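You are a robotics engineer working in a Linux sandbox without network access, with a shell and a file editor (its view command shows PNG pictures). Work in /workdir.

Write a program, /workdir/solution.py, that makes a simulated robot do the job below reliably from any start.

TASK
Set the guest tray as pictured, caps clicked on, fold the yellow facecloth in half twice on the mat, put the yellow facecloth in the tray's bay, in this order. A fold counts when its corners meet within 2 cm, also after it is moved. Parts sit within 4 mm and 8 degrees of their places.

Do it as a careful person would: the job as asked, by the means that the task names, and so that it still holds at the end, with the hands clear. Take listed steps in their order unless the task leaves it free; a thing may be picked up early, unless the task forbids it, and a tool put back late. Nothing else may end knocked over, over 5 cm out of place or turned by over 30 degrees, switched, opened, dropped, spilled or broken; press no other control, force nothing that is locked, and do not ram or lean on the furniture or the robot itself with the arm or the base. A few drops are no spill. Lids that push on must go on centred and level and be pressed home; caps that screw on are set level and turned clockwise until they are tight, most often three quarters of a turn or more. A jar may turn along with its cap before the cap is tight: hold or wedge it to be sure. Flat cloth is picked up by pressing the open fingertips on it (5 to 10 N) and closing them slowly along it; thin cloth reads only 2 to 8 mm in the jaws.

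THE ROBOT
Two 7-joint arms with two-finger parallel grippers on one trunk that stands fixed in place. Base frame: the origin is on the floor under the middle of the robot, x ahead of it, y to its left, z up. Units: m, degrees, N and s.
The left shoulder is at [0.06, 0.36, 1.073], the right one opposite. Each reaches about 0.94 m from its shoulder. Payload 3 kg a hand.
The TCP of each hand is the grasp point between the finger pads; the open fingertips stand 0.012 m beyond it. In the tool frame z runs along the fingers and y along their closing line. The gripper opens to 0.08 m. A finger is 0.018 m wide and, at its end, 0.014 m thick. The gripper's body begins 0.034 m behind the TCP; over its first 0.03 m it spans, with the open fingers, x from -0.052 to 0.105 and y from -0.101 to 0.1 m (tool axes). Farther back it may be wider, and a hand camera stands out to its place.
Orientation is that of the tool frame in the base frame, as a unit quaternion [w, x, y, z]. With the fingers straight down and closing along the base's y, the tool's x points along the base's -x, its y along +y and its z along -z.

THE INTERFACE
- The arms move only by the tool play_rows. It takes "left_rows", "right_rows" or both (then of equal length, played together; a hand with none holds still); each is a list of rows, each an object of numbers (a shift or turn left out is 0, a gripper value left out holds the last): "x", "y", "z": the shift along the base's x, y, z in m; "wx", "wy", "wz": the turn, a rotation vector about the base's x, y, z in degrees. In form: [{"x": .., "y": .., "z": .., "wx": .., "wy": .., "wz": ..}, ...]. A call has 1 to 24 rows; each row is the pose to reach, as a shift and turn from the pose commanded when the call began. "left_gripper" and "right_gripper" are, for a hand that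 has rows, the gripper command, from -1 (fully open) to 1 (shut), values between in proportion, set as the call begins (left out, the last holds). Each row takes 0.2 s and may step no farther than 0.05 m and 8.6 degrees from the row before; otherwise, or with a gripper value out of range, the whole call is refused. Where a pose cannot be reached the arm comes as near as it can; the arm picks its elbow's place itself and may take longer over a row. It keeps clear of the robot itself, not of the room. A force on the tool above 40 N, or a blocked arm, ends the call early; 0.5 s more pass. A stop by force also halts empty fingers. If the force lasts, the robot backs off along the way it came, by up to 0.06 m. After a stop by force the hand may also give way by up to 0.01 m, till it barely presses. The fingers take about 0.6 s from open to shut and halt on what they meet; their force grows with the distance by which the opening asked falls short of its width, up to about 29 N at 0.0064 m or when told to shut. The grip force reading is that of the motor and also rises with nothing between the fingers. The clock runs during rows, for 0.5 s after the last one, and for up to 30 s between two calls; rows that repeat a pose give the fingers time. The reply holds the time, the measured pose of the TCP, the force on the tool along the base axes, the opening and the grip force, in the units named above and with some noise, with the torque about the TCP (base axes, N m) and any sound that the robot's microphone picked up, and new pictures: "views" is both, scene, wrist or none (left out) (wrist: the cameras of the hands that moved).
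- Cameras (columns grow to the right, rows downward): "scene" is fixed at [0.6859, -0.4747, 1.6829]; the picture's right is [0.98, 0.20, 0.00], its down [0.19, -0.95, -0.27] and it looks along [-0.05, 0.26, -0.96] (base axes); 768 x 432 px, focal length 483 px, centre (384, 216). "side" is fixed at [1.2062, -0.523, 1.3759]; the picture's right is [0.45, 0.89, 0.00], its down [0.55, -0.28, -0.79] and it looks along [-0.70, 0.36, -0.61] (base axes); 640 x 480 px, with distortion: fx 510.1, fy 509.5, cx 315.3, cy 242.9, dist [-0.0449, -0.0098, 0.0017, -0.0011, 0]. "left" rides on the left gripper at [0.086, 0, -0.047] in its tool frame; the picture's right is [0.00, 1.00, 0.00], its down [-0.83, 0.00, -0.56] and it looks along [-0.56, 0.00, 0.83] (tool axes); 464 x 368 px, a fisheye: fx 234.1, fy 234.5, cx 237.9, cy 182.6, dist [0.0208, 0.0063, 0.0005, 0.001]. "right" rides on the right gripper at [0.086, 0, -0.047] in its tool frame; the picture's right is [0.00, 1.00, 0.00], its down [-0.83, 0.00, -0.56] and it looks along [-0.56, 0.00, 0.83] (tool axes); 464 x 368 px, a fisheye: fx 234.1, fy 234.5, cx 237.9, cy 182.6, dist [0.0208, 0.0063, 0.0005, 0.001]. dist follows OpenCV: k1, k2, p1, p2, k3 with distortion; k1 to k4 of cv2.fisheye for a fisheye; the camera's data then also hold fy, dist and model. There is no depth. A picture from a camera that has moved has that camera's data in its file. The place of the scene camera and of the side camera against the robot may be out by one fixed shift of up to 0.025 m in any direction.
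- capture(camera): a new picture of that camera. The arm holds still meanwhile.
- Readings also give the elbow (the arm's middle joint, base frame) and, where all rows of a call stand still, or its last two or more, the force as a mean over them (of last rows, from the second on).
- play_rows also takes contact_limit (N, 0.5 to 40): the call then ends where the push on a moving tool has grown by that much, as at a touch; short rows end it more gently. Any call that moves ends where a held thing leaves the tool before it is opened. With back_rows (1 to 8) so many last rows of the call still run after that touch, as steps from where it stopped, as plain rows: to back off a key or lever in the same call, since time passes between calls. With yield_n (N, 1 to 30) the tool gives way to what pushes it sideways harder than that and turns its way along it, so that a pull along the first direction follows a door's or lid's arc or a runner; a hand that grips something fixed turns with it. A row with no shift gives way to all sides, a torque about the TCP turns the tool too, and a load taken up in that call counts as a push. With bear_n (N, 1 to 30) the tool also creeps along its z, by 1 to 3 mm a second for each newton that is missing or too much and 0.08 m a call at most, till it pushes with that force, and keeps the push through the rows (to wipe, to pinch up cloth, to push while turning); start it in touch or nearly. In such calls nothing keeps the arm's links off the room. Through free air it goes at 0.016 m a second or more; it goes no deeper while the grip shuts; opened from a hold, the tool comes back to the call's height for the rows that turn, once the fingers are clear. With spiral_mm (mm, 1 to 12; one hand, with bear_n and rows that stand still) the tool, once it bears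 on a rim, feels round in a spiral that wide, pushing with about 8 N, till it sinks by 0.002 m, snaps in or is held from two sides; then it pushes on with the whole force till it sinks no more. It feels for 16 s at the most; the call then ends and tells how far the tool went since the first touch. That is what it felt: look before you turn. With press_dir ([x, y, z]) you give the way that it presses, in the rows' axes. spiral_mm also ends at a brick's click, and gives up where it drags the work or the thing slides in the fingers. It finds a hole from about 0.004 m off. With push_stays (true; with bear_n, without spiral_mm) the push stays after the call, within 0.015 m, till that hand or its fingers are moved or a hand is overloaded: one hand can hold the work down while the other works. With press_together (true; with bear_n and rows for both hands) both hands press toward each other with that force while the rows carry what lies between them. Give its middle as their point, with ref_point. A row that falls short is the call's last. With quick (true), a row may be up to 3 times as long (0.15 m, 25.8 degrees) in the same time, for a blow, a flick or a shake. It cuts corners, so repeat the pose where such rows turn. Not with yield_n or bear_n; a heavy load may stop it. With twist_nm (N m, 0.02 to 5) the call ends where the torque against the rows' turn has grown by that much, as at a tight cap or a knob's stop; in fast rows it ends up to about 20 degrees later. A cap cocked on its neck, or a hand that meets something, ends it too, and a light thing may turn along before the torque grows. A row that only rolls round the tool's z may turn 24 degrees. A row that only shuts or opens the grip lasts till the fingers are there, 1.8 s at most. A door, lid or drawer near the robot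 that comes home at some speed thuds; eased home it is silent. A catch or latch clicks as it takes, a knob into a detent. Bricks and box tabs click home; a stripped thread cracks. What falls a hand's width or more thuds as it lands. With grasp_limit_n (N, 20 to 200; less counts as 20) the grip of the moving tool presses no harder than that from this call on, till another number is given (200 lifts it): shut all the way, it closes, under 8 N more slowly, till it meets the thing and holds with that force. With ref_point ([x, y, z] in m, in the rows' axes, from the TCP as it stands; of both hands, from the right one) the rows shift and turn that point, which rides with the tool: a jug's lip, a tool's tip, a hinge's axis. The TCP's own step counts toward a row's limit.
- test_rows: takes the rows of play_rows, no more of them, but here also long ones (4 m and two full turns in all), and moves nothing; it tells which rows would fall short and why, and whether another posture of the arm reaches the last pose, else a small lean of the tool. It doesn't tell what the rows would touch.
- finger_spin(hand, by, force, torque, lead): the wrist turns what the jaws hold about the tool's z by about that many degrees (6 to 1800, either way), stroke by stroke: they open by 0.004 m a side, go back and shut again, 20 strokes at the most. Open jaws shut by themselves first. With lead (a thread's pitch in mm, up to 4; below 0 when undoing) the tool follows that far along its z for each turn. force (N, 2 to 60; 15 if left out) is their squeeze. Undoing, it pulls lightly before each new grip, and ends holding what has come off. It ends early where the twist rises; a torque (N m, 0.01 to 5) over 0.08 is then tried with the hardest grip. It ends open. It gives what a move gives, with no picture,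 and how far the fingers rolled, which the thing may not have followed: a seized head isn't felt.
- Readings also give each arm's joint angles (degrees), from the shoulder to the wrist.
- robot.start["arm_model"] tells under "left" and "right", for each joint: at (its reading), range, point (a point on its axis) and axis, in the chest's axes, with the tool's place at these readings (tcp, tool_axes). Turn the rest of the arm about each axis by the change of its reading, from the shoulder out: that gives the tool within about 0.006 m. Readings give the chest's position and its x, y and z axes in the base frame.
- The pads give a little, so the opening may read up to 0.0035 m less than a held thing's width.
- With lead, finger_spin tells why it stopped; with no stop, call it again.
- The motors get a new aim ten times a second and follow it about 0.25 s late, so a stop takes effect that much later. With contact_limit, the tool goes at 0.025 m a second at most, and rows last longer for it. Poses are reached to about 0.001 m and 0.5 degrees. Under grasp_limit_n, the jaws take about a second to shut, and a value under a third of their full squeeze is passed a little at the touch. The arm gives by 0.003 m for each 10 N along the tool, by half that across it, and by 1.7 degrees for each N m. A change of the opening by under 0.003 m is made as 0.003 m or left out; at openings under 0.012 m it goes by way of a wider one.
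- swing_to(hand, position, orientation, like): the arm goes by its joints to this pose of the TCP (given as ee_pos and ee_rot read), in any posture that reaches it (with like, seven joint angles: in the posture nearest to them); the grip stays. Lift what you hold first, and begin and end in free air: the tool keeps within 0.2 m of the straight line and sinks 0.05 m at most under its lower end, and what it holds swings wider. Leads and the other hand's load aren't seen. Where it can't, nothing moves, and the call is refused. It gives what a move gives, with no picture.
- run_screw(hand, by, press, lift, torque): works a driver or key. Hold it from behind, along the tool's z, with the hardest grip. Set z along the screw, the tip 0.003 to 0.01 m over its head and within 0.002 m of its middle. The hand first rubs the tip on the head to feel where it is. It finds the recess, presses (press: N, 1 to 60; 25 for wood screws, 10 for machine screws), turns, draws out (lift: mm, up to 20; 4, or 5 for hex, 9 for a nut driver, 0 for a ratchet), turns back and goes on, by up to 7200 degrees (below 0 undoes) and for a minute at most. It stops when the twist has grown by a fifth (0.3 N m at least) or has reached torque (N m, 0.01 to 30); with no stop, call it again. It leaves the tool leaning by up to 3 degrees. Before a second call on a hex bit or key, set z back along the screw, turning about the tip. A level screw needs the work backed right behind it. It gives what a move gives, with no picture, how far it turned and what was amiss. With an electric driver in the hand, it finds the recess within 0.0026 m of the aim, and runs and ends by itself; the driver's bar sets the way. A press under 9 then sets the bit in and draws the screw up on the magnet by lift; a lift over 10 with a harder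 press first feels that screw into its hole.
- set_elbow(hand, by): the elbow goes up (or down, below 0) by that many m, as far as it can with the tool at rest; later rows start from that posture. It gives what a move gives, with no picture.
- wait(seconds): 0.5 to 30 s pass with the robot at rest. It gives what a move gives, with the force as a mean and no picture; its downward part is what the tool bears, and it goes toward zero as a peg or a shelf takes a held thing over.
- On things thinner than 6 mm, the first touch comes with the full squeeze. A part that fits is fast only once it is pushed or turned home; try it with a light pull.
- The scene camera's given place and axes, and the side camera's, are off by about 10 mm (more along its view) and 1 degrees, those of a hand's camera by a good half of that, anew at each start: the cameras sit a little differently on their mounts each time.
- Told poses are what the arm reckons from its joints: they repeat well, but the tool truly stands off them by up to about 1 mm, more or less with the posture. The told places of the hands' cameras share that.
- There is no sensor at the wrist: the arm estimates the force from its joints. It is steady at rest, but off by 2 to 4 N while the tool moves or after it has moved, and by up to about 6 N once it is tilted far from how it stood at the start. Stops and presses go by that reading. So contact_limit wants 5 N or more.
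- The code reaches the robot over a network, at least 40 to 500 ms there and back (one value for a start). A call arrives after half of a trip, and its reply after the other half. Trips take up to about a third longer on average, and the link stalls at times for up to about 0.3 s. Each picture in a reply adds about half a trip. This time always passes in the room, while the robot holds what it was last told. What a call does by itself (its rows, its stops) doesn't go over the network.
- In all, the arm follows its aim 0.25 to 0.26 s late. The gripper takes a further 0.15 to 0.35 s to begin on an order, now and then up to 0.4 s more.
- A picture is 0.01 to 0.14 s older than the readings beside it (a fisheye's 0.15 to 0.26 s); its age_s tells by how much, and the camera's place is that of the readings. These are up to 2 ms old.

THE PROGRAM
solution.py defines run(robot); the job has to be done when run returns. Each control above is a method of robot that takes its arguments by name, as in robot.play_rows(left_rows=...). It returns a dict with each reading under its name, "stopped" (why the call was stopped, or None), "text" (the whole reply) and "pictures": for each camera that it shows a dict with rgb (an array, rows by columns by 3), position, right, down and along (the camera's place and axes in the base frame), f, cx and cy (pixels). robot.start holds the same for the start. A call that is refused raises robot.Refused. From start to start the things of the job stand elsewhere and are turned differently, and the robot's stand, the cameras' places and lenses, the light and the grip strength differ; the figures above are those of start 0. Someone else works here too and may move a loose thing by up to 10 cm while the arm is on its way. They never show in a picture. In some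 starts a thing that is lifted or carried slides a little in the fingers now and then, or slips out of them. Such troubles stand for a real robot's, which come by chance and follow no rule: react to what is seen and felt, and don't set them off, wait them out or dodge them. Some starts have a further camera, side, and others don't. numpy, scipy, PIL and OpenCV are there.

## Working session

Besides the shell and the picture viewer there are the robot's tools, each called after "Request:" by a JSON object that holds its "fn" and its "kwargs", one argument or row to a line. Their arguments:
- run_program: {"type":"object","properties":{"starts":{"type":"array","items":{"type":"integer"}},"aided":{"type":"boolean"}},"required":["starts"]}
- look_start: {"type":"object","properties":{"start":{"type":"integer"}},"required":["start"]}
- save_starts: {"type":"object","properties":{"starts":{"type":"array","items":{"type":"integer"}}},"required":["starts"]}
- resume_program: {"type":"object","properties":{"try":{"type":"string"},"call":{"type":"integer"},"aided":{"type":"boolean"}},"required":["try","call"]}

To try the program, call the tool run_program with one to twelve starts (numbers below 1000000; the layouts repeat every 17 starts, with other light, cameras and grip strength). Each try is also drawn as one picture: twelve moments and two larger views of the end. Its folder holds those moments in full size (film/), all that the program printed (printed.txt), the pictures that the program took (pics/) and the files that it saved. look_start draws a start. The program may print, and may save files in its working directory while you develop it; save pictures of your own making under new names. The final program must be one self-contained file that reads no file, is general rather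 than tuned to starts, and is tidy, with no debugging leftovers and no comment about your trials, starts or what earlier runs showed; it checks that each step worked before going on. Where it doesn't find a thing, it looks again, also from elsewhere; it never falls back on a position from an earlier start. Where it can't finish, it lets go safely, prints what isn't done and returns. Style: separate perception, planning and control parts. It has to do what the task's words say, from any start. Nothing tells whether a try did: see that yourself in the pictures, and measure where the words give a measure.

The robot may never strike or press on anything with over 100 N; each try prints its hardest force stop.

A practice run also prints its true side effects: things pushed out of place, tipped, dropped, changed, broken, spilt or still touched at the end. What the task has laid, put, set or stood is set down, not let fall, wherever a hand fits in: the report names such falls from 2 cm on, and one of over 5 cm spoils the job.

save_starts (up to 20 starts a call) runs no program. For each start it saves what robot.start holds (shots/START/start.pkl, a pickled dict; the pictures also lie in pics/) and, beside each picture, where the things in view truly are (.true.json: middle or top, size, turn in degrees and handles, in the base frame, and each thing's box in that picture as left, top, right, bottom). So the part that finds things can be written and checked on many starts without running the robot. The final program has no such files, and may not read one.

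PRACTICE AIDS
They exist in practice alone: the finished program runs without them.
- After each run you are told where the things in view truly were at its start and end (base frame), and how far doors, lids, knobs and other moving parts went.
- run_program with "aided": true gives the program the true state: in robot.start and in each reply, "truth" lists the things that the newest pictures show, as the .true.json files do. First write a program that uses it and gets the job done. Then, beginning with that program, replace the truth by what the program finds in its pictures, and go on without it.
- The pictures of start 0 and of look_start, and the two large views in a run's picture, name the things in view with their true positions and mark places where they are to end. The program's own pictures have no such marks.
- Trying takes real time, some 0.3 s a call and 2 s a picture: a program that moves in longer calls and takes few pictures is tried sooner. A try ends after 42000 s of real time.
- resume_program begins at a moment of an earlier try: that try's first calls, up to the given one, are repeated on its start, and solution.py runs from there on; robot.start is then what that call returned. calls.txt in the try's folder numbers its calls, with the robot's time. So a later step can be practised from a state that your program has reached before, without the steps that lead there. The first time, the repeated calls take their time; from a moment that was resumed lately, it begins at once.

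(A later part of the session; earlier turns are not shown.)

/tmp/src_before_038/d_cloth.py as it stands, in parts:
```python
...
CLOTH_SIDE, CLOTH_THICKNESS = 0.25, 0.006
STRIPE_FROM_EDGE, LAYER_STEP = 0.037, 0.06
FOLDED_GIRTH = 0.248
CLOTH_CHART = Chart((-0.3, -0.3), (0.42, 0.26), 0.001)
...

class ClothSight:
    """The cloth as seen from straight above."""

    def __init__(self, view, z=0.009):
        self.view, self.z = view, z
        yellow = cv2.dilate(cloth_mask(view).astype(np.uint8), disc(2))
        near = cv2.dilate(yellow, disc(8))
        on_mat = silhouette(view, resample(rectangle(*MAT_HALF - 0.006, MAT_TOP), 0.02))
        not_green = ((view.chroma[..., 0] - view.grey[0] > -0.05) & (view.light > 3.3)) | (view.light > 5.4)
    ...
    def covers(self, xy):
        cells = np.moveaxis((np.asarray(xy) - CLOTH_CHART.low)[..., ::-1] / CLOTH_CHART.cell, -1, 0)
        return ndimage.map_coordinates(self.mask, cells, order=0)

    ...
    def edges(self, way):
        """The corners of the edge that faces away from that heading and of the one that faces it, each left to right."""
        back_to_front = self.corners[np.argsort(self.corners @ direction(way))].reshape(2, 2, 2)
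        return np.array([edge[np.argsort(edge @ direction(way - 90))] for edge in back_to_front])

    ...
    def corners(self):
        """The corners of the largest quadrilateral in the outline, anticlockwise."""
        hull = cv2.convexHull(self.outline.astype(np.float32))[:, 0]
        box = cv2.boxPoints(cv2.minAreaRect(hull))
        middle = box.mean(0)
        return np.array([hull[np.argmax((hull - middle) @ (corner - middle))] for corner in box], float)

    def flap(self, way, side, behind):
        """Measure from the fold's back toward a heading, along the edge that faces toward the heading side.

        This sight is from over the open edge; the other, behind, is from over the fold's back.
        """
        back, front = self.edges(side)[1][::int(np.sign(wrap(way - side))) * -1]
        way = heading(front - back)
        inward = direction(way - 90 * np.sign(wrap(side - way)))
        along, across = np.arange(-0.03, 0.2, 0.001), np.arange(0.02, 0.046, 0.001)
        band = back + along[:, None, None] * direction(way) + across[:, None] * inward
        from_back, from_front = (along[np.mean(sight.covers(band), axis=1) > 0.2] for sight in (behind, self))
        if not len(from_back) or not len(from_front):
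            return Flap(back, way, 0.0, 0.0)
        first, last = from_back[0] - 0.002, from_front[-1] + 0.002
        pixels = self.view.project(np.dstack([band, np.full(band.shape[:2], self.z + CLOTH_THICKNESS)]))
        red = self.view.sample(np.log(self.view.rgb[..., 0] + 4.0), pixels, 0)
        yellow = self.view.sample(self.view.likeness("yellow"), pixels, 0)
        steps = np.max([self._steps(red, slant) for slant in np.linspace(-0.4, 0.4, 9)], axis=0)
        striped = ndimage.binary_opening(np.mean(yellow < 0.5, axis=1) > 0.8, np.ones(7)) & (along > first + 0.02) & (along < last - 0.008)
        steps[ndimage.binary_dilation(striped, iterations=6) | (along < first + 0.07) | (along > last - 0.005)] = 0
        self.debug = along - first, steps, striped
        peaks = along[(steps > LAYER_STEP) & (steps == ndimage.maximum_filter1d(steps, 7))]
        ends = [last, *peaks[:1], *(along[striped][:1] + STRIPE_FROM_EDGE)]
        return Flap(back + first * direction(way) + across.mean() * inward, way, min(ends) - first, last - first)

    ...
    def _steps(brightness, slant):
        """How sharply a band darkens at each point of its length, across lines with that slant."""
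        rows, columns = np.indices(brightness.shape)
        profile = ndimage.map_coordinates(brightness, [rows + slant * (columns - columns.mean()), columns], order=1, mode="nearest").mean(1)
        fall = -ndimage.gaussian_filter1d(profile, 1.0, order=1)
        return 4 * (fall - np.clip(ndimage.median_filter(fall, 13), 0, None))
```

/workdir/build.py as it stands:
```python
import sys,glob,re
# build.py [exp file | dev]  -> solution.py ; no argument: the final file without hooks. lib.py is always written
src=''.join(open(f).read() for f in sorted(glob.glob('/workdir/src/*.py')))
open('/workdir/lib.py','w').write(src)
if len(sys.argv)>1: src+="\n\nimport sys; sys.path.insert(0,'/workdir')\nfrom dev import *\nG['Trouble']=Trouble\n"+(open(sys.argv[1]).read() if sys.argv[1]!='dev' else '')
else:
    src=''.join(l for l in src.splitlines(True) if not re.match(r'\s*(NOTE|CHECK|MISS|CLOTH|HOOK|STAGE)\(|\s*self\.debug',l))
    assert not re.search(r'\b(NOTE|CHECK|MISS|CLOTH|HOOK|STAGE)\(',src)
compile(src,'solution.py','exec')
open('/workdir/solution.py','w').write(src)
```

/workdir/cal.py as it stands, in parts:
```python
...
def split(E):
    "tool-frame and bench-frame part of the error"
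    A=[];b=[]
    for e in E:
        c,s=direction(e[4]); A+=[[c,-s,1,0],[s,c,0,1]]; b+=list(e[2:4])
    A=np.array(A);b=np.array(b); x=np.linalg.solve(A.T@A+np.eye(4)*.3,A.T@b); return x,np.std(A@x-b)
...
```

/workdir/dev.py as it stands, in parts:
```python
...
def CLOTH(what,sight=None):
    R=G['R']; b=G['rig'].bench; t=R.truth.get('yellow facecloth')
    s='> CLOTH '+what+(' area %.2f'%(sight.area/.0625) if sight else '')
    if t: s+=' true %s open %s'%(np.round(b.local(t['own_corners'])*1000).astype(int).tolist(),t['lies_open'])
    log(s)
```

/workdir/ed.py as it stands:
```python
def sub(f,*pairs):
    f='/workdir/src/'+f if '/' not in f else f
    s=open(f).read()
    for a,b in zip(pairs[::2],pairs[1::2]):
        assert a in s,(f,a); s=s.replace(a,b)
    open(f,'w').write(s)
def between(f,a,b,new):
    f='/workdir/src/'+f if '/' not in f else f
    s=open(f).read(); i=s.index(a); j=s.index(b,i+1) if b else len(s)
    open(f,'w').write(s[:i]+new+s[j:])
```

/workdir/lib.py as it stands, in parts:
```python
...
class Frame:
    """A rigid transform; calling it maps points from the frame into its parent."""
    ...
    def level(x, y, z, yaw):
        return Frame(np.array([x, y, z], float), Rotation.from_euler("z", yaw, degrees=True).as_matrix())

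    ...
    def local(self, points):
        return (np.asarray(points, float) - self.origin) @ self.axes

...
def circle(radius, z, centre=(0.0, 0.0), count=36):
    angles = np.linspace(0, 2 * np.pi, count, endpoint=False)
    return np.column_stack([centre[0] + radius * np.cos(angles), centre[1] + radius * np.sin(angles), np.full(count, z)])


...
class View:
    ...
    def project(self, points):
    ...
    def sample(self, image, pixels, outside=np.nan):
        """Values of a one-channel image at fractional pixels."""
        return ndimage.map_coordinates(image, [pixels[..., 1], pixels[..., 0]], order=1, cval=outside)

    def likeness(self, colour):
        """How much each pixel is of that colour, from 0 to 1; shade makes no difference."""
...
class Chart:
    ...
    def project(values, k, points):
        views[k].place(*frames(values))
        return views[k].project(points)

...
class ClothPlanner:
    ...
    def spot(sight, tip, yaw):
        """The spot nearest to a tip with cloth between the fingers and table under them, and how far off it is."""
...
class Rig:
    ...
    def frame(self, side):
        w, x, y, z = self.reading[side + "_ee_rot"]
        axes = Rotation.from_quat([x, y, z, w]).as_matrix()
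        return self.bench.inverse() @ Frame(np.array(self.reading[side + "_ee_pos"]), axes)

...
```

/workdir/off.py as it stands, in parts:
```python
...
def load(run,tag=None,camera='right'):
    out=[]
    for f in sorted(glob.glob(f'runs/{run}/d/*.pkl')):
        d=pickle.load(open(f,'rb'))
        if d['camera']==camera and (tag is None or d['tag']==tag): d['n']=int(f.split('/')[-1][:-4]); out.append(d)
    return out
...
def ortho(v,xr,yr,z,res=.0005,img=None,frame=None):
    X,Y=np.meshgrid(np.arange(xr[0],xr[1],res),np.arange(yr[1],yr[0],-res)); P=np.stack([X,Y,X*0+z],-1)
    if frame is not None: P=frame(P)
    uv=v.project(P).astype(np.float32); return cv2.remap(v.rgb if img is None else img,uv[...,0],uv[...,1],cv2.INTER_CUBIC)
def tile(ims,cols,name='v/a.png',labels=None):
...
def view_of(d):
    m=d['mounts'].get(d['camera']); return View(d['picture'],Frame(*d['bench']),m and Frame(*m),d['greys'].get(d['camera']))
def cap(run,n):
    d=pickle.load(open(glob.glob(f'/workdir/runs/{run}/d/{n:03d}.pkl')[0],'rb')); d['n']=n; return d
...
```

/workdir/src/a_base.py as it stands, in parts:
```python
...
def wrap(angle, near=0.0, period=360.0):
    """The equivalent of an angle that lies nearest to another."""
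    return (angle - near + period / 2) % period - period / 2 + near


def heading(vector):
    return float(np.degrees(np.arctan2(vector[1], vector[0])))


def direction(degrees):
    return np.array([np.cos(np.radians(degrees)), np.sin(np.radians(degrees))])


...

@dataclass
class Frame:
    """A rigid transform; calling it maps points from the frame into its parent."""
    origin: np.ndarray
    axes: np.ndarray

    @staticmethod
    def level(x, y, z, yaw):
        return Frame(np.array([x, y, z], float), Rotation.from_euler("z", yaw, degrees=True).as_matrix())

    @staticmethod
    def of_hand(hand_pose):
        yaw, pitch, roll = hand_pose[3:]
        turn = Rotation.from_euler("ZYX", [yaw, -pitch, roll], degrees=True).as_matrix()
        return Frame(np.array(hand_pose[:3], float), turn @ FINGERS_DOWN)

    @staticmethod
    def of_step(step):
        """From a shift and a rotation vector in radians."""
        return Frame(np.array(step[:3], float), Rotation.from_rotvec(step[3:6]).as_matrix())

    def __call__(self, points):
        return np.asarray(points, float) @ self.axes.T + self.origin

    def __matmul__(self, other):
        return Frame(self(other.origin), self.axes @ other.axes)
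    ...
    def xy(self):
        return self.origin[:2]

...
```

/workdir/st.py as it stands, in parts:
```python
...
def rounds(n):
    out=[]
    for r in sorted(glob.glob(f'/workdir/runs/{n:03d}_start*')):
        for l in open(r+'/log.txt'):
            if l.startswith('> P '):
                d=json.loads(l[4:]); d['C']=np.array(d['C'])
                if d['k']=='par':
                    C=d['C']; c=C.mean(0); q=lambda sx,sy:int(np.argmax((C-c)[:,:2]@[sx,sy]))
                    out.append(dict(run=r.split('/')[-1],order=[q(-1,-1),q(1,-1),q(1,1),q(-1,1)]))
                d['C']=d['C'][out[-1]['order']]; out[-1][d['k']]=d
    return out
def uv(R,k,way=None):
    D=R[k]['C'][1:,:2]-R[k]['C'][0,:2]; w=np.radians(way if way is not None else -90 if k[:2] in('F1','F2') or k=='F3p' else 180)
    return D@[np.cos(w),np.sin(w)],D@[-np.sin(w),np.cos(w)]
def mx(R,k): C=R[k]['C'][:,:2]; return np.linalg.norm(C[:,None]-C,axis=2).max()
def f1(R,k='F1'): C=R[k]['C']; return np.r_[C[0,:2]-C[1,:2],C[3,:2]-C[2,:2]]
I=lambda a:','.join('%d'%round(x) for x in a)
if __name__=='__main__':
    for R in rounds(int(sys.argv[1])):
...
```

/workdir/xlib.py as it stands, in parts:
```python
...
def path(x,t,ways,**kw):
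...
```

View /workdir/v/a.png

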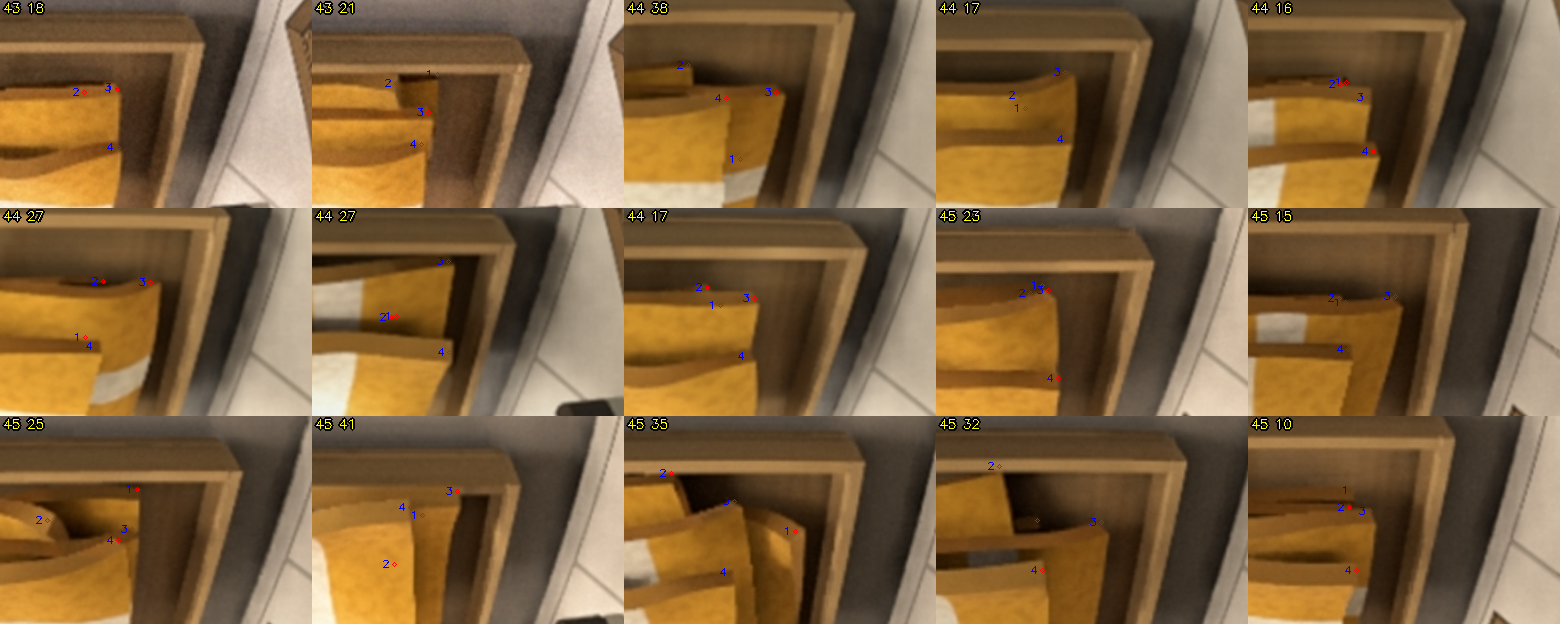

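```bash
cd /workdir && cat > an1.py <<'E'
from st import *
Rs=rounds(41)
for keys in (('F2',),('F3','F4')):
    rows=[]
    for R in Rs:
        for k in keys:
            if k in R and R[k]['ok']:
                u,v=uv(R,k); u=np.r_[0,u]; v=np.r_[0,v]; (t,w),(tv,wv)=R[k]['fl']
                rows.append((R['run'][9:],k,R[k]['pics'][1],t,w,tv,wv,u.max()-u[3],-u[3],v[3],np.ptp(v),mx(R,k),u[1]+u[2]-u[3],R[k]['C'][0,0],R[k]['C'][0,2]))
    A=np.array([r[3:] for r in rows]); t,w,tv,wv,vis,sh,v4,pv,m,cr,x1,z1=A.T
    g=m<40
    def st(n,e): e=e[g]; print('  %-22s med %.1f mad-sd %.1f sd %.1f'%(n,np.median(e),1.48*np.median(abs(e-np.median(e))),e.std()),np.sort(e)[[0,1,2,-3,-2,-1]].round())
    print(keys,g.sum()); st('vis-(w-t)',vis-(w-t)); st('short+2t',sh+2*t); st('wv-pv',wv-pv); st('creep',cr); st('tv',tv)
    st('short+2(w-vis)',sh+2*(w-vis))
rows=[]
for R in Rs:
    if 'F1' in R and R['F1']['ok']:
        f=f1(R); (tr,wr),(tl,wl)=R['F1']['fl']; rows.append((2*tr-f[0],2*tl-f[2],wr-tr+min(f[0],0),wl-tl+min(f[2],0)))
A=np.array(rows); print(np.median(A,0),1.48*np.median(abs(A-np.median(A,0)),0),A.std(0))
X=np.array([[*f1(R),1] for R in Rs if 'F2' in R and mx(R,'F2')<40]); 
for nm,fn in (('u3-u4',lambda u,v:u[1]-u[2]),('v3-v4',lambda u,v:v[1]-v[2]),('v4',lambda u,v:v[2])):
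    y=np.array([fn(*uv(R,'F2')) for R in Rs if 'F2' in R and mx(R,'F2')<40]); c=np.linalg.lstsq(X,y,rcond=None)[0]; print(nm,c.round(2),(y-X@c).std())
E
./py an1.py
```

```text
('F2',) 50
  vis-(w-t)              med -1.9 mad-sd 2.7 sd 5.0 [-29. -10. -10.   2.   4.   7.]
  short+2t               med 248.1 mad-sd 5.3 sd 10.7 [182. 235. 236. 255. 256. 258.]
  wv-pv                  med 118.7 mad-sd 4.7 sd 4.9 [108. 110. 111. 127. 127. 127.]
  creep                  med 19.3 mad-sd 6.6 sd 6.4 [-2.  8.  9. 25. 27. 40.]
  tv                     med 125.0 mad-sd 6.7 sd 6.2 [113. 114. 115. 135. 136. 138.]
  short+2(w-vis)         med 251.8 mad-sd 6.6 sd 6.5 [235. 237. 240. 260. 261. 262.]
('F3', 'F4') 81
  vis-(w-t)              med -2.1 mad-sd 3.0 sd 2.4 [-9. -6. -6.  2.  2.  3.]
  short+2t               med 243.4 mad-sd 7.0 sd 6.8 [228. 229. 229. 254. 259. 259.]
  wv-pv                  med 113.0 mad-sd 8.1 sd 7.7 [ 93.  96.  97. 125. 125. 128.]
  creep                  med 16.2 mad-sd 8.3 sd 11.3 [-14. -14. -13.  34.  35.  40.]
  tv                     med 122.0 mad-sd 8.9 sd 7.4 [107. 108. 108. 134. 136. 137.]
  short+2(w-vis)         med 248.0 mad-sd 7.4 sd 7.5 [228. 229. 232. 259. 259. 259.]
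[251.  247.5   1.1   2. ] [3.552 7.252 2.812 2.96 ] [ 5.15179839 14.56848196  3.67029082  7.08196645]
u3-u4 [ 0.08  0.24 -0.39 -0.28 16.08] 5.784110003930149
v3-v4 [ 0.22  0.17 -1.05  0.41 -1.39] 5.7104489539973615
v4 [-0.7  -0.73  0.22  0.55 -5.01] 6.9165595784839535
```

```bash
cd /workdir && cat > an2.py <<'E'
import glob,re,numpy as np
from st import *
for r in sorted(glob.glob('runs/0[23]*')+glob.glob('runs/040*')):
    try: L=open(r+'/log.txt').read().split('\n')
    except: continue
    prev=''; out=[]
    for l in L:
        if l.startswith('> CLOTH'):
            k=l.split()[2]
            if k=='fold1' and prev!='fold1' and 'true' in l:
                C=np.array(eval(l[l.index('[['):l.index(']]')+2]),float); C=C[np.argsort(C[:,1])]
                a=C[:2][np.argsort(C[:2,2])]; b=C[2:][np.argsort(C[2:,2])]; out.append(I(np.r_[a[0,:2]-a[1,:2],b[0,:2]-b[1,:2]]))
            prev=k
    if out: print(r[5:].replace('start',''),*out,end=' | ')
print()
X=[];Y=[]
for R in rounds(41):
    if 'F1' in R and R['F1']['ok']:
        C=R['F1a']['C']; rot=np.degrees(np.arctan2(*(C[1]+C[2]-C[0]-C[3])[1::-1])); f=f1(R)
        X.append([R['par']['skew']*1000,rot,1]); Y.append([*f,*f1(R,'F1c'),*(R['F1p']['C']-C)[[0,3],:2].ravel(),*(R['F1']['C']-C)[[0,3],:2].ravel()])
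X,Y=np.array(X),np.array(Y); c=np.linalg.lstsq(X,Y,rcond=None)[0]; np.set_printoptions(precision=1,suppress=True,linewidth=200); print(c); print((Y-X@c).std(0)); print(Y.mean(0), X.mean(0),X.std(0))
E
./py an2.py
```

```text
020_9 6,-5,2,2 | 022_9 6,-5,2,2 | 023_9 6,-5,2,2 | 031_9 -3,3,5,12 | 032_9 -7,2,5,10 | 033_0 -3,5,0,11 | 033_1 251,-31,245,-38 -3,15,14,14 | 033_10 -11,6,5,14 -14,7,7,13 | 033_11 -4,5,5,11 -5,10,9,15 | 033_12 -1,9,5,12 -4,8,14,15 | 033_13 0,10,14,19 255,14,-249,-8 | 033_14 -5,6,11,11 | 033_2 -25,17,-29,18 | 033_3 -10,13,15,19 1,10,12,15 | 033_4 -7,7,3,11 | 033_6 -2,6,7,11 -29,-12,38,33 | 033_8 9,11,31,22 -5,12,13,15 | 040_0 7,-8,7,11 3,-7,-16,-1 10,3,21,13 | 040_1 -10,6,13,12 | 040_10 -4,8,5,12 -4,2,8,8 | 040_12 -3,9,10,14 -3,4,-1,12 -9,10,6,15 | 040_13 -10,11,18,16 -8,8,6,12 -17,18,8,22 | 040_14 0,10,12,8 -16,8,13,20 | 040_16 -8,2,3,13 -7,2,2,11 | 040_2 -10,5,19,13 | 040_3 -8,12,17,12 -9,10,17,15 -6,13,14,14 | 040_7 -7,8,21,14 | 040_9 -4,4,10,9 -3,6,-5,9 -3,0,0,7 | 
[[ -0.3   0.9   0.6   1.4   0.1   0.7  -0.4   0.9  -0.1   0.   -0.    0.1  -0.1   0.    0.1   0. ]
 [ -0.6  -0.2  -1.    0.1  -0.3  -1.4  -0.8  -0.7   0.    0.1  -0.4   0.1   0.    0.1  -0.4   0.1]
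 [ -5.2   2.1  10.2   3.6 -50.4  -0.4 -44.    5.4  12.9  -2.1  13.6   2.   11.9  -2.   11.3   2.7]]
[ 7.3  4.  10.6  4.2  4.7  4.9  4.   3.8  3.2  1.8  3.8  1.9  3.6  2.   3.9  2. ]
[ -8.4  11.6  16.8  18.2 -49.9   7.6 -48.2  14.9  11.6  -1.8  13.3   2.6  11.   -1.8  12.1   2.9] [10.7 -0.1  1. ] [2.8 3.2 0. ]
```

```bash
cd /workdir && cat > an3.py <<'E'
from off import *
from st import *
ims=[];lab=[]
key=sys.argv[1]; a=int(sys.argv[2])
for R in [R for R in rounds(41) if key in R and R[key]['ok']][a:a+18]:
    d=R[key]; v=view_of(cap(R['run'],d['pics'][1])); C=d['C']/1000; fr=Frame.level(*C[3,:2],0,d['way']+90)
    im=ortho(v,(-.03,.145),(-.035,.045),C[3,2],.00034,frame=fr)
    for k,c in enumerate(C):
        p=v.frame.origin+(c-v.frame.origin)*(C[3,2]-v.frame.origin[2])/(c[2]-v.frame.origin[2]); q=fr.local(p); q=np.array([(q[0]+.03),(.045-q[1])])/.00034; q=q.astype(int)
        cv2.circle(im,q,2,(255,0,0),1); cv2.putText(im,str(k+1),q+[-12,3],0,.35,(0,0,255),1)
    ims.append(im); lab.append(R['run'][9:]+' %d '%mx(R,key)+I(uv(R,key)[0])+'/'+I(uv(R,key)[1]))
tile(ims,3,labels=lab)
E
./py an3.py F3 18
```

```text
(no output)
```

View /workdir/v/a.png

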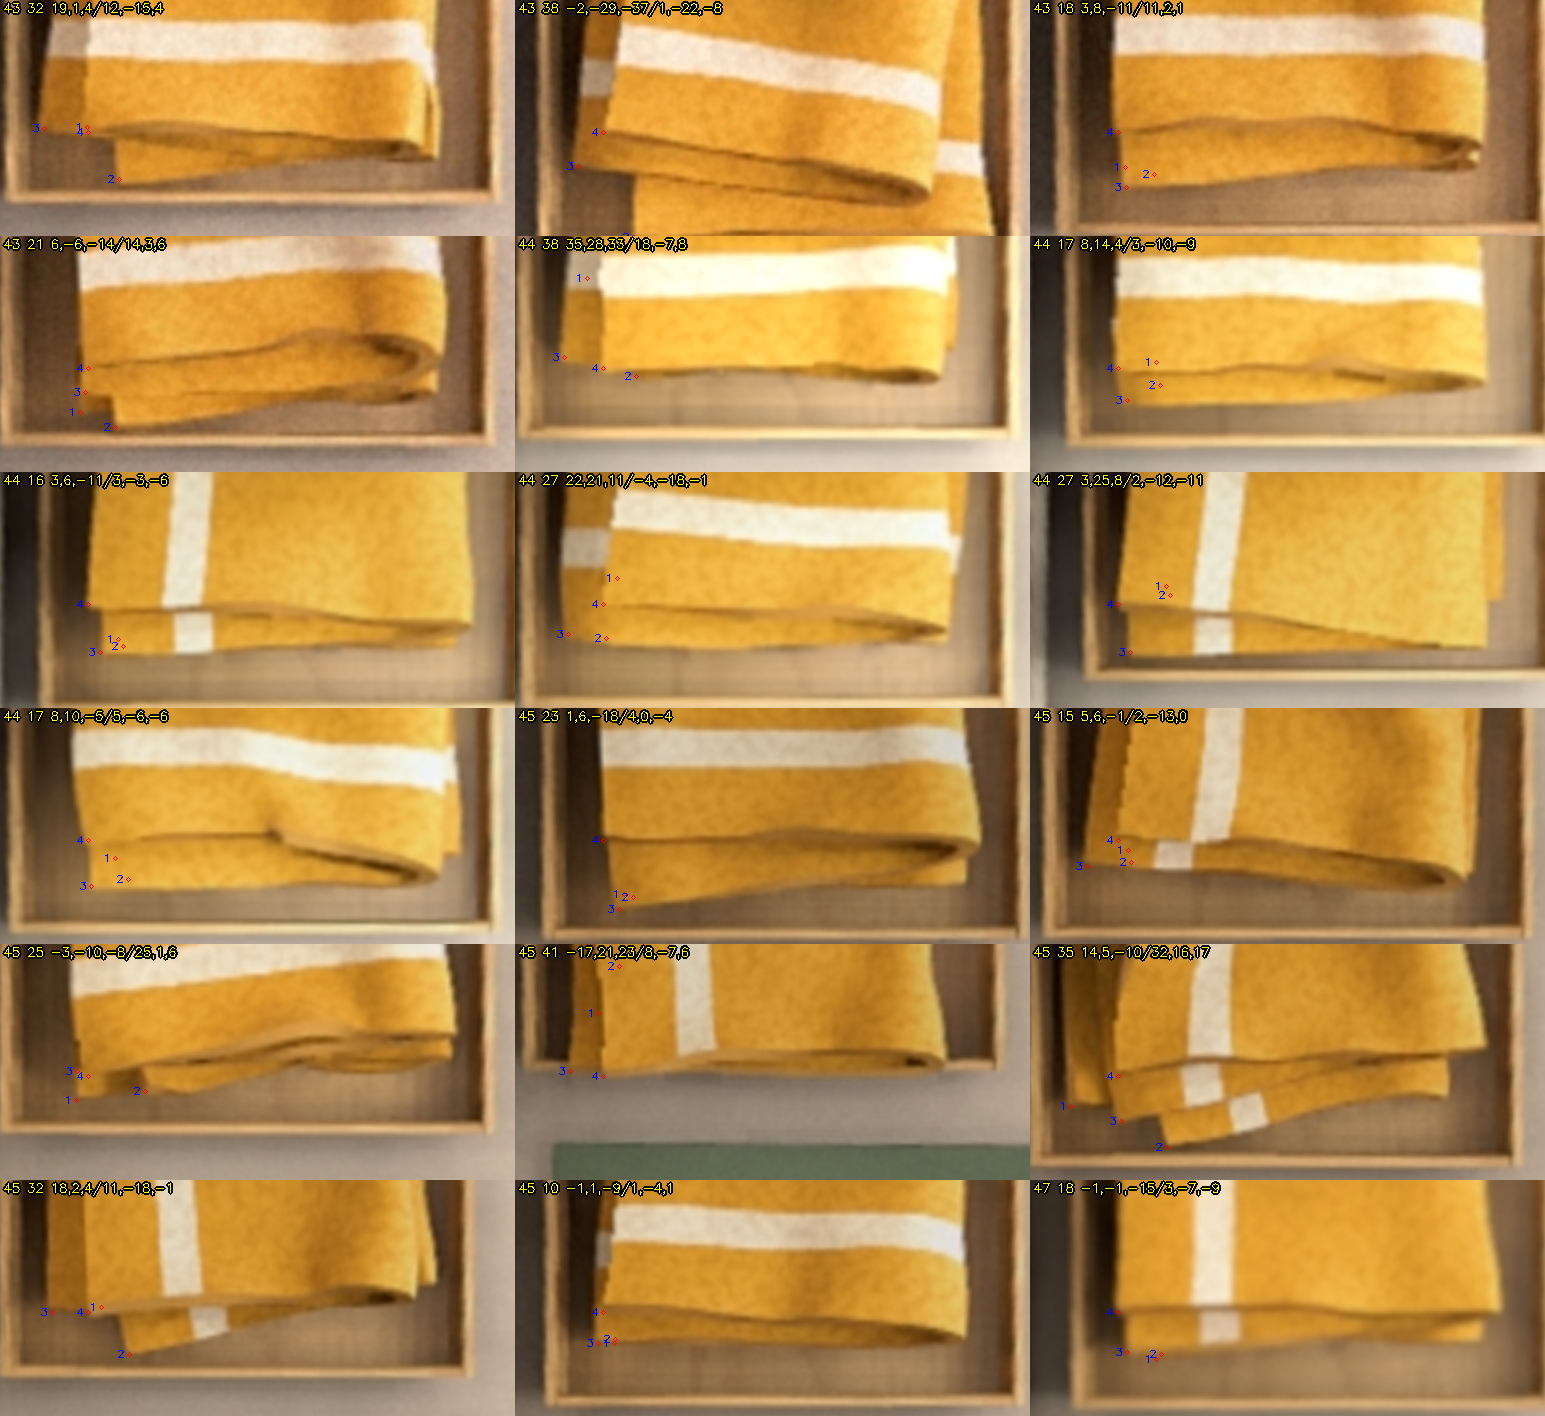

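```bash
cd /workdir && sed -n '/^class View/,/^def /p' src/b_view.py | head -100; sed -n '/^def cloth_mask/,/^class Scene/p' src/c_find.py
```

```text
class View:
    """A picture with its lens, its camera's frame and the camera's idea of grey."""

    def __init__(self, picture, bench, mount=None, grey=None):
        self.rgb = picture["rgb"]
        self.focal = np.array([picture["f"], picture.get("fy", picture["f"])])
        self.centre = np.array([picture["cx"], picture["cy"]]) - 0.5
        self.fisheye = picture.get("model") == "fisheye"
        self.dist = picture.get("dist")
        axes = Rotation.from_matrix(np.column_stack([picture[k] for k in ("right", "down", "along")]))
        self.told = Frame(np.array(picture["position"], float), axes.as_matrix())
        self.place(bench, mount)
        logs = np.log(cv2.GaussianBlur(self.rgb.astype(np.float32), (0, 0), 0.8) + 4)
        self.light = logs.mean(2)
        self.chroma = logs[..., :2] - logs[..., 1:]
        self.grey = self._commonest_bright_colour() if grey is None else grey
        self._likeness = {}

    def _commonest_bright_colour(self):
        colours = self.chroma[self.light > np.percentile(self.light, 60)][::7]
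        grey = np.median(colours, axis=0)
        for radius in (0.2, 0.1, 0.05):
            near = np.linalg.norm(colours - grey, axis=1) < radius
            grey = np.median(colours[near], axis=0) if near.any() else grey
        return grey

    def place(self, bench, mount=None):
        """Put the camera into the bench frame, corrected by the error of its mount."""
        self.frame = bench.inverse() @ self.told
        if mount is not None:
            self.frame = self.frame @ mount

    def project(self, points):
        local = self.frame.local(points)
        xy, depth = local[..., :2], local[..., 2:]
        if self.fisheye:
            radius = np.maximum(np.linalg.norm(xy, axis=-1, keepdims=True), 1e-9)
            angle = np.arctan2(radius, depth)
            xy = xy / radius * angle * np.polyval([*self.dist[::-1], 1.0], angle ** 2)
        else:
            xy = xy / np.maximum(depth, 1e-6)
            if self.dist is not None:
                square = np.minimum(np.sum(xy ** 2, axis=-1, keepdims=True), 2.0)
                xy = xy * np.polyval([self.dist[4], self.dist[1], self.dist[0], 1.0], square)
        return xy * self.focal + self.centre

    def shows(self, points, margin=3):
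        pixels = self.project(points)
        inside = np.all((pixels > margin) & (pixels < np.array(self.rgb.shape[1::-1]) - 1 - margin), axis=-1)
        return inside & (np.linalg.norm(pixels - self.centre, axis=-1) < self.focal[0] * 1.05)

    def sample(self, image, pixels, outside=np.nan):
        """Values of a one-channel image at fractional pixels."""
        return ndimage.map_coordinates(image, [pixels[..., 1], pixels[..., 0]], order=1, cval=outside)

    def likeness(self, colour):
        """How much each pixel is of that colour, from 0 to 1; shade makes no difference."""
        if colour not in self._likeness:
            wanted = np.array(COLOURS[colour], np.float32)
            size = length(wanted)
            tint = self.chroma - self.grey
            if colour == "yellow":
                burnt_out = cv2.GaussianBlur(self.rgb[..., 0], (0, 0), 0.8) > 248
                tint[..., 0] = np.where(burnt_out, np.maximum(tint[..., 0], tint[..., 1] * wanted[0] / wanted[1]), tint[..., 0])
            along = tint @ wanted / size ** 2
            aside = tint @ (wanted[::-1] * [1, -1]) / size
            too_strong = np.clip(along - (1.35 if size < 0.6 else 2.0), 0, None) / 0.5
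            hue = np.exp(-(aside / (0.035 + 0.2 * size)) ** 4 - too_strong ** 2)
            likeness = np.clip(along / 0.85, 0, 1) * hue * (self.light > 3.0)
            if colour == "cream":
                glare = np.clip((cv2.GaussianBlur(self.rgb.max(2), (0, 0), 0.8) - 244.0) / 8, 0, 1)
                likeness = np.maximum(likeness, glare * (self.light > 5.3))
            self._likeness[colour] = likeness.astype(np.float32)
        return self._likeness[colour]

    @cached_property
    def ridges(self):
        """Thin bright lines, such as the tops of walls."""
        return 10 * (cv2.GaussianBlur(self.light, (0, 0), 0.6) - cv2.GaussianBlur(self.light, (0, 0), 3.0))

    @cached_property
    def white_ridges(self):
        return self.ridges * np.exp(-(np.linalg.norm(self.chroma - self.grey, axis=2) / 0.17) ** 4)


class Chart:
    """A grid of cells over a level area: rows run along y, columns along x."""

    def __init__(self, low, high, cell):
        self.low, self.cell = np.array(low, float), cell
        self.xy = np.stack(np.meshgrid(*(np.arange(a, b, cell) for a, b in zip(low, high))), axis=-1)

    def points(self, z):
        return np.dstack([self.xy, np.full(self.xy.shape[:2], z)])

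    def of(self, view, image, z):
        """The image as seen from straight above, for things at that height."""
        pixels = view.project(self.points(z)).astype(np.float32)
        return cv2.remap(image.astype(np.float32), pixels[..., 0], pixels[..., 1], cv2.INTER_LINEAR)

def cloth_mask(view):
    """The pixels of the cloth, with its white stripes."""
    yellow = view.likeness("yellow") > 0.78
    if yellow.any():
        yellow &= view.light > np.percentile(view.light[yellow], 70) - 0.8
    yellow = cv2.morphologyEx(yellow.astype(np.uint8), cv2.MORPH_OPEN, disc(2))
    count, labels, stats, _ = cv2.connectedComponentsWithStats(cv2.morphologyEx(yellow, cv2.MORPH_CLOSE, disc(9)))
    return labels == 1 + np.argmax(stats[1:, cv2.CC_STAT_AREA]) if count > 1 else labels > 0


def disc(radius):
    return cv2.getStructuringElement(cv2.MORPH_ELLIPSE, (2 * radius + 1,) * 2)


class Scene:
```

```bash
cd /workdir && python - <<'E'
from ed import *
between('d_cloth.py','@dataclass\nclass Flap:','class ClothSight','''@dataclass
class Corner:
    """Where the layers of a fold end, on one side of its open edge.

    The axes point out of that edge and out of that side. The top layer has its corner at top and is
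    so long from the fold's back; the ends are the corners that show in the outline.
    """
    axes: np.ndarray
    top: np.ndarray
    ends: np.ndarray
    length: float

    @property
    def ledge(self):
        """How far lower layers stand out from under the top one, along each axis."""
        return ((self.ends - self.top) @ self.axes.T).max(0).clip(0)

    @property
    def gap(self):
        """How far the corners that show lie apart."""
        points = np.vstack([self.top, self.ends])
        return np.linalg.norm(points[:, None] - points, axis=2).max()


''')
between('d_cloth.py','    def flap(self','    @staticmethod\n    def _steps','''    def corner(self, way, side, behind):
        """The corner between the open edge, which faces toward a heading, and the edge that faces toward the heading side.

        This sight is from over the open edge; the other, behind, is from over the fold's back.
        """
        hand = np.sign(wrap(side - way))
        back, front = self.edges(side)[1][::int(hand)]
        axes = direction(heading(front - back) + np.array([0, 90 * hand]))
        rim = self.outline[np.linalg.norm(self.outline - front, axis=1) < 0.05]
        ends = rim[np.argmax(rim @ (direction(np.arange(25, 66, 10)) @ axes).T, axis=0)] + CORNER_WEAR * axes.sum(0)
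        top = (ends @ axes.T).max(0) @ axes
        for inset in (0.014, 0.003):
            for along, across in (axes, axes[::-1]):
                top = top + self._top_edge(top - inset * across, along, -across) * along
        reach = np.arange(0.06, 0.2, 0.001)
        covered = np.mean(behind.covers(top - reach[:, None, None] * axes[0] - np.arange(0.01, 0.036, 0.001)[:, None] * axes[1]), axis=1)
        return Corner(axes, top, ends, reach[covered > 0.3].max(initial=0.0))

    def _top_edge(self, spot, outward, inward):
        """How far outward from a spot the top layer ends, as seen in a band that lies inward of that spot."""
        along, across = np.arange(-0.055, 0.05, 0.001), np.arange(0.0, 0.022, 0.001)
        band = spot + along[:, None, None] * outward + across[:, None] * inward
        last = along[np.mean(self.covers(band[:, :8]), axis=1) > 0.4].max(initial=along[0])
        pixels = self.view.project(np.dstack([band, np.full(band.shape[:2], self.z + CLOTH_THICKNESS)]))
        red = self.view.sample(np.log(self.view.rgb[..., 0] + 4.0), pixels, 0)
        yellow = self.view.sample(self.view.likeness("yellow"), pixels, 0)
        slants = np.linspace(-0.4, 0.4, 9)
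        by_slant = np.array([self._steps(red, slant) for slant in slants])
        steps = by_slant.max(0)
        striped = ndimage.binary_opening(np.mean(yellow < 0.5, axis=1) > 0.8, np.ones(7)) & (along < last - 0.008)
        steps[ndimage.binary_dilation(striped, iterations=6) | (along > last + 0.002)] = 0
        peaks = np.flatnonzero((steps > LAYER_STEP) & (steps == ndimage.maximum_filter1d(steps, 5)))
        return min([last, *(along[k] - slants[np.argmax(by_slant[:, k])] * across.mean() - HEM for k in peaks[:1])])

''')
sub('d_cloth.py','STRIPE_FROM_EDGE, LAYER_STEP = 0.037, 0.06','LAYER_STEP, HEM, CORNER_WEAR = 0.06, 0.0, 0.001')
E
sed -n '/^def direction/,/^def heading/p' src/a_base.py
python build.py dev
cat > an4.py <<'E'
from off import *
from st import *
import os
def sights(n):
    f=f'/tmp/sights{n}.pkl'
    if not os.path.exists(f) or 'new' in sys.argv:
        out=[]
        for R in rounds(n):
            for key in ('F1','F2','F3','F4'):
                if key in R and R[key]['ok']:
                    d=R[key]; g=d['ground']; z=g+(2 if key=='F1' else 4)*.004; S=[]
                    for p in d['pics'][:2]:
                        s=ClothSight(view_of(cap(R['run'],p)),z); s.stripes=None; s.mask=np.packbits(s.mask); s.view=None; S.append(s)
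                    out.append((R,key,*S))
        pickle.dump(out,open(f,'wb'))
    for R,key,b,s in pickle.load(open(f,'rb')):
        for x in (b,s): x.mask=np.unpackbits(x.mask)[:np.prod(CLOTH_CHART.xy.shape[:2])].reshape(CLOTH_CHART.xy.shape[:2])>0
        s.view=view_of(cap(R['run'],R[key]['pics'][1])); yield R,key,b,s
def show(s,C,way,cs):
    v=s.view; fr=Frame.level(*C[3,:2],0,way+90); z=C[3,2]; im=ortho(v,(-.03,.145),(-.035,.045),z,.00034,frame=fr)
    def px(c): p=v.frame.origin+(c-v.frame.origin)*(z-v.frame.origin[2])/(c[2]-v.frame.origin[2]); q=fr.local(p); return (np.array([(q[0]+.03),(.045-q[1])])/.00034).astype(int)
    for p in s.outline: cv2.circle(im,px(np.r_[p,s.z]),0,(0,0,255),1)
    for k,c in enumerate(C): cv2.circle(im,px(c),2,(255,0,0),1); cv2.putText(im,str(k+1),px(c)+[-12,3],0,.35,(0,0,255),1)
    for c in cs:
        cv2.drawMarker(im,px(np.r_[c.top,s.z+.006]),(0,255,0),0,9)
        for e in c.ends: cv2.drawMarker(im,px(np.r_[e,s.z]),(0,255,255),1,6)
    return im
if __name__=='__main__':
    rows=[];ims=[];lab=[]
    for R,key,b,s in sights(41):
        d=R[key]; C=d['C']/1000; cs=[s.corner(d['way'],d['way']+t,b) for t in(-90,90)]
        rows.append(dict(run=R['run'],key=key,C=C,cs=cs,mx=mx(R,key),R=R))
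        if key!='F1':
            e=(cs[0].top-C[3,:2])@cs[0].axes.T*1000
            if np.abs(e).max()>6 and mx(R,key)<40: ims.append(show(s,C,d['way'],cs)); lab.append(R['run'][9:]+key+' %d '%mx(R,key)+I(e))
    pickle.dump(rows,open('/tmp/corners.pkl','wb')); print(len(ims)); tile(ims[:15],3,labels=lab)
    for keys,k,j in ((('F1',),2,0),(('F1',),1,1),(('F2',),3,0),(('F3','F4'),3,0)):
        E=np.array([(r['cs'][j].top-r['C'][k,:2])@r['cs'][j].axes.T*1000 for r in rows if r['key'] in keys]); m=np.median(E,0); print(keys,len(E),m,1.48*np.median(abs(E-m),0),(abs(E-m)>5).sum(0))
E
./py an4.py
```

```text
def direction(degrees):
    return np.array([np.cos(np.radians(degrees)), np.sin(np.radians(degrees))])


def length(vector):
    return float(np.linalg.norm(vector))


def distance_to_segment(points, start, end):
    shares = np.clip((points - start) @ (end - start) / length(end - start) ** 2, 0, 1)
    return np.linalg.norm(start + np.multiply.outer(shares, end - start) - points, axis=-1)


def with_height(xy, z):
    return np.insert(np.asarray(xy, float), 2, z, axis=-1)


def pose(xy, z, yaw, pitch=0.0, roll=0.0):
    return np.array([xy[0], xy[1], z, yaw, pitch, roll], float)


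def raised(hand_pose, by):
    return hand_pose + [0, 0, by, 0, 0, 0]


def at_height(hand_pose, z):
    return raised(hand_pose, z - hand_pose[2])


def steps_between(start, goal, step=0.04, turn=7.5):
    """How many rows a straight move takes."""
    change = goal - start
    return max(1, int(np.ceil(max(length(change[:3]) / step, np.abs(change[3:]).sum() / turn))))


def line(start, goal, count):
    return [start + (goal - start) * (k + 1) / count for k in range(count)]


@dataclass
class Frame:
    """A rigid transform; calling it maps points from the frame into its parent."""
    origin: np.ndarray
    axes: np.ndarray

    @staticmethod
    def level(x, y, z, yaw):
        return Frame(np.array([x, y, z], float), Rotation.from_euler("z", yaw, degrees=True).as_matrix())

    @staticmethod
    def of_hand(hand_pose):
        yaw, pitch, roll = hand_pose[3:]
        turn = Rotation.from_euler("ZYX", [yaw, -pitch, roll], degrees=True).as_matrix()
        return Frame(np.array(hand_pose[:3], float), turn @ FINGERS_DOWN)

    @staticmethod
    def of_step(step):
        """From a shift and a rotation vector in radians."""
        return Frame(np.array(step[:3], float), Rotation.from_rotvec(step[3:6]).as_matrix())

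    def __call__(self, points):
        return np.asarray(points, float) @ self.axes.T + self.origin

    def __matmul__(self, other):
        return Frame(self(other.origin), self.axes @ other.axes)

    def inverse(self):
        return Frame(-self.origin @ self.axes, self.axes.T)

    def local(self, points):
        return (np.asarray(points, float) - self.origin) @ self.axes

    @property
    def xy(self):
        return self.origin[:2]

    @property
    def yaw(self):
        return heading(self.axes[:, 0])

    @property
    def tilt(self):
        return float(np.degrees(np.arccos(np.clip(self.axes[2, 2], -1, 1))))

    def hand_pose(self, near_yaw):
        yaw, pitch, roll = Rotation.from_matrix(self.axes @ FINGERS_DOWN).as_euler("ZYX", degrees=True)
        return np.array([*self.origin, wrap(yaw, near_yaw), -pitch, roll])


def rectangle(half_x, half_y, z, centre=(0.0, 0.0)):
    return np.array([[centre[0] + a * half_x, centre[1] + b * half_y, z]
                     for a, b in ((1, 1), (-1, 1), (-1, -1), (1, -1))])


def circle(radius, z, centre=(0.0, 0.0), count=36):
    angles = np.linspace(0, 2 * np.pi, count, endpoint=False)
    return np.column_stack([centre[0] + radius * np.cos(angles), centre[1] + radius * np.sin(angles), np.full(count, z)])


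def rounded(half_x, half_y, radius, z):
    """A rectangle with round corners."""
    quarter = np.linspace(0, 90, 5)
    return np.array([corner + [*radius * direction(90 * k + angle), 0]
                     for k, corner in enumerate(rectangle(half_x - radius, half_y - radius, z)) for angle in quarter])


def resample(loop, spacing, measure=None):
    """Evenly spaced points along a closed line; the spacing is taken on its image, if one is given."""
    measure = loop if measure is None else measure
    run = np.r_[0, np.cumsum(np.linalg.norm(np.roll(measure, -1, 0) - measure, axis=1))]
    marks = np.linspace(0, run[-1], int(np.clip(run[-1] / spacing, 12, 400)), endpoint=False)
    return np.column_stack([np.interp(marks, run, column) for column in np.vstack([loop, loop[:1]]).T])Traceback (most recent call last):
  File "/workdir/an4.py", line 31, in <module>
    d=R[key]; C=d['C']/1000; cs=[s.corner(d['way'],d['way']+t,b) for t in(-90,90)]
                                 ~~~~~~~~^^^^^^^^^^^^^^^^^^^^^^^
  File "/workdir/lib.py", line 1016, in corner
    ends = rim[np.argmax(rim @ (direction(np.arange(25, 66, 10)) @ axes).T, axis=0)] + CORNER_WEAR * axes.sum(0)
                                ~~~~~~~~~~~~~~~~~~~~~~~~~~~~~~~~~^~~~~~
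ValueError: matmul: Input operand 1 has a mismatch in its core dimension 0, with gufunc signature (n?,k),(k,m?)->(n?,m?) (size 2 is different from 5)
```

```bash
cd /workdir && sed -i 's/np.sin(np.radians(degrees))\])$/np.sin(np.radians(degrees))]).T/' src/a_base.py && python build.py dev && ./py an4.py
```

```text
27
('F1',) 61 [-1.63  1.69] [1.5  1.91] [4 2]
('F1',) 61 [-2.22  0.71] [1.34 1.87] [6 4]
('F2',) 55 [-0.52  1.84] [1.72 3.17] [ 4 19]
('F3', 'F4') 88 [-0.89  1.03] [1.11 1.21] [4 4]
```

View /workdir/v/a.png

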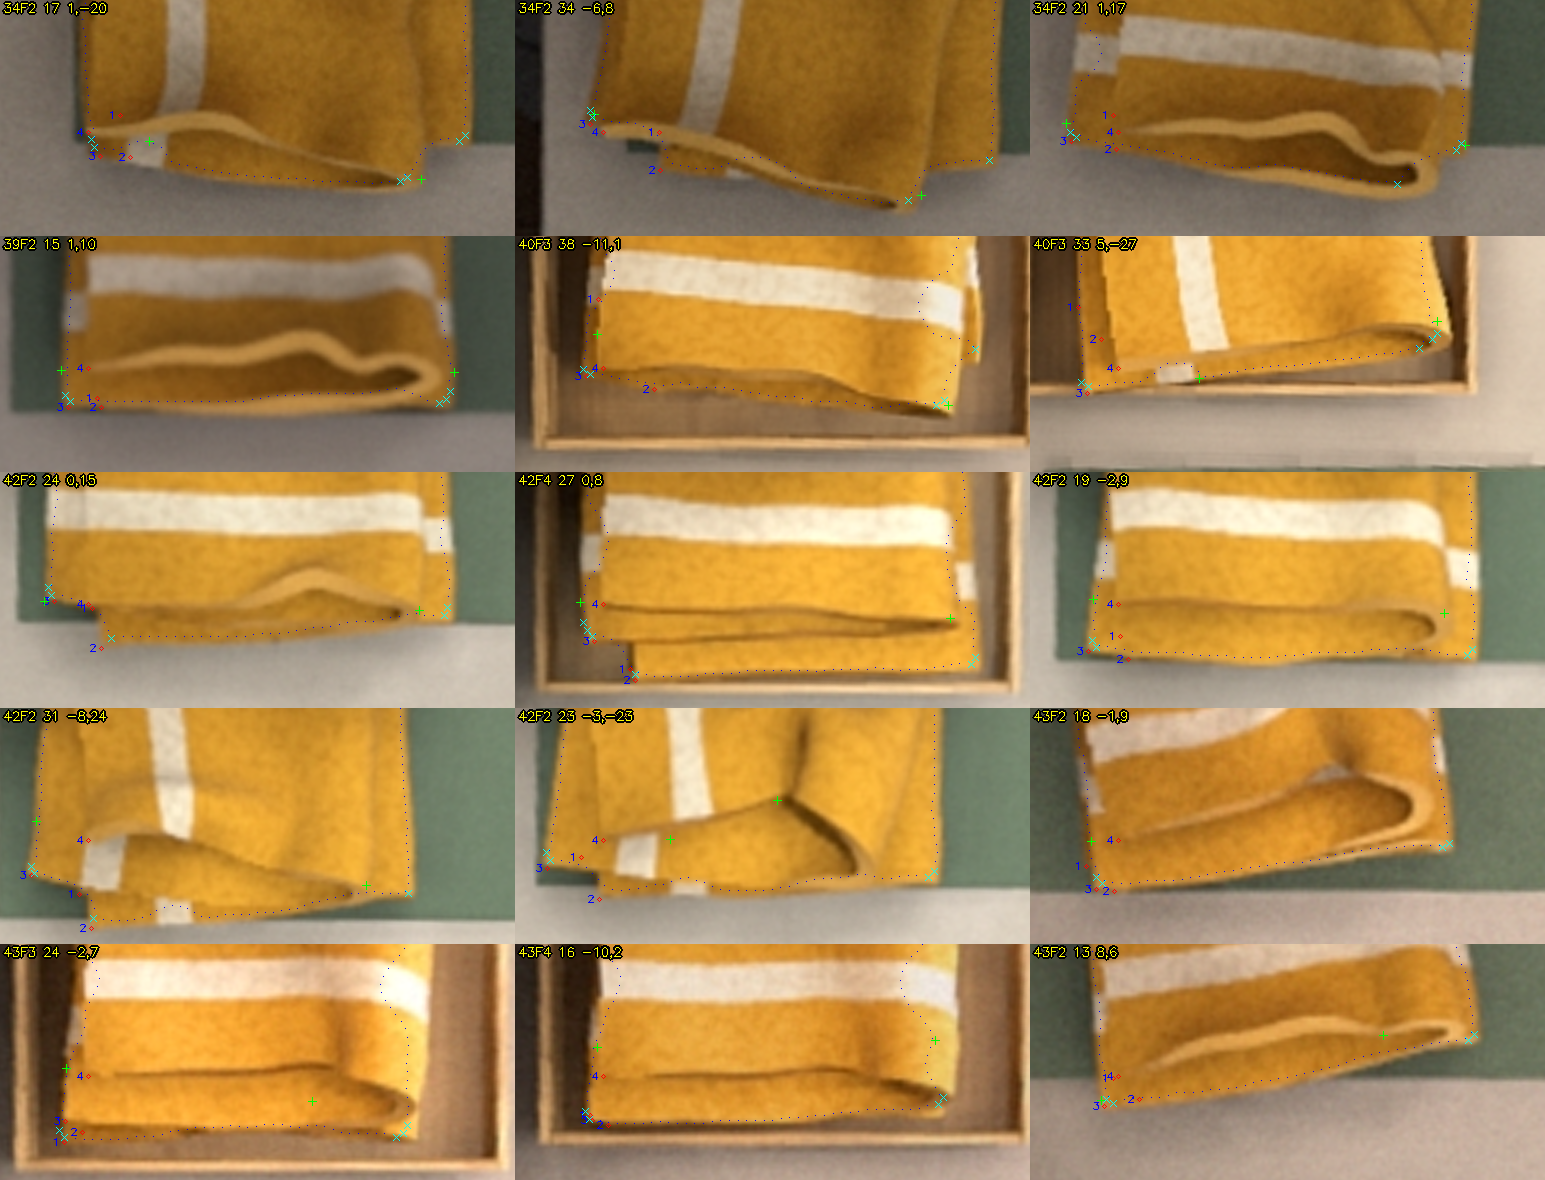

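```bash
cd /workdir && cat > an5.py <<'E'
from off import *
from st import *
ims=[];lab=[]
key=sys.argv[1]
for R in [R for R in rounds(41) if key in R and R[key]['ok']][int(sys.argv[2])::4][:12]:
    d=R[key]; v=view_of(cap(R['run'],d['pics'][2])); C=d['C']/1000; fr=Frame.level(*C[3,:2],0,d['way']+90)
    im=ortho(v,(-.03,.055),(-.03,.05),C[3,2]+.003,.00033,frame=fr)
    L=np.log(cv2.GaussianBlur(im.astype(np.float32),(0,0),1.5)+4); g=np.hypot(*np.gradient(L[...,0]))*40
    s=(L[...,2]-L[...,0]); s=(s-np.median(s[20:120,100:]))*1.5+.3
    ims+= [im,np.dstack([g,g*.5+s*.5,s])]; lab+=[R['run'][9:]+' '+I(uv(R,key)[0])+'/'+I(uv(R,key)[1]),'']
tile(ims,6,labels=lab)
E
./py an5.py F2 0
```

```text
(no output)
```

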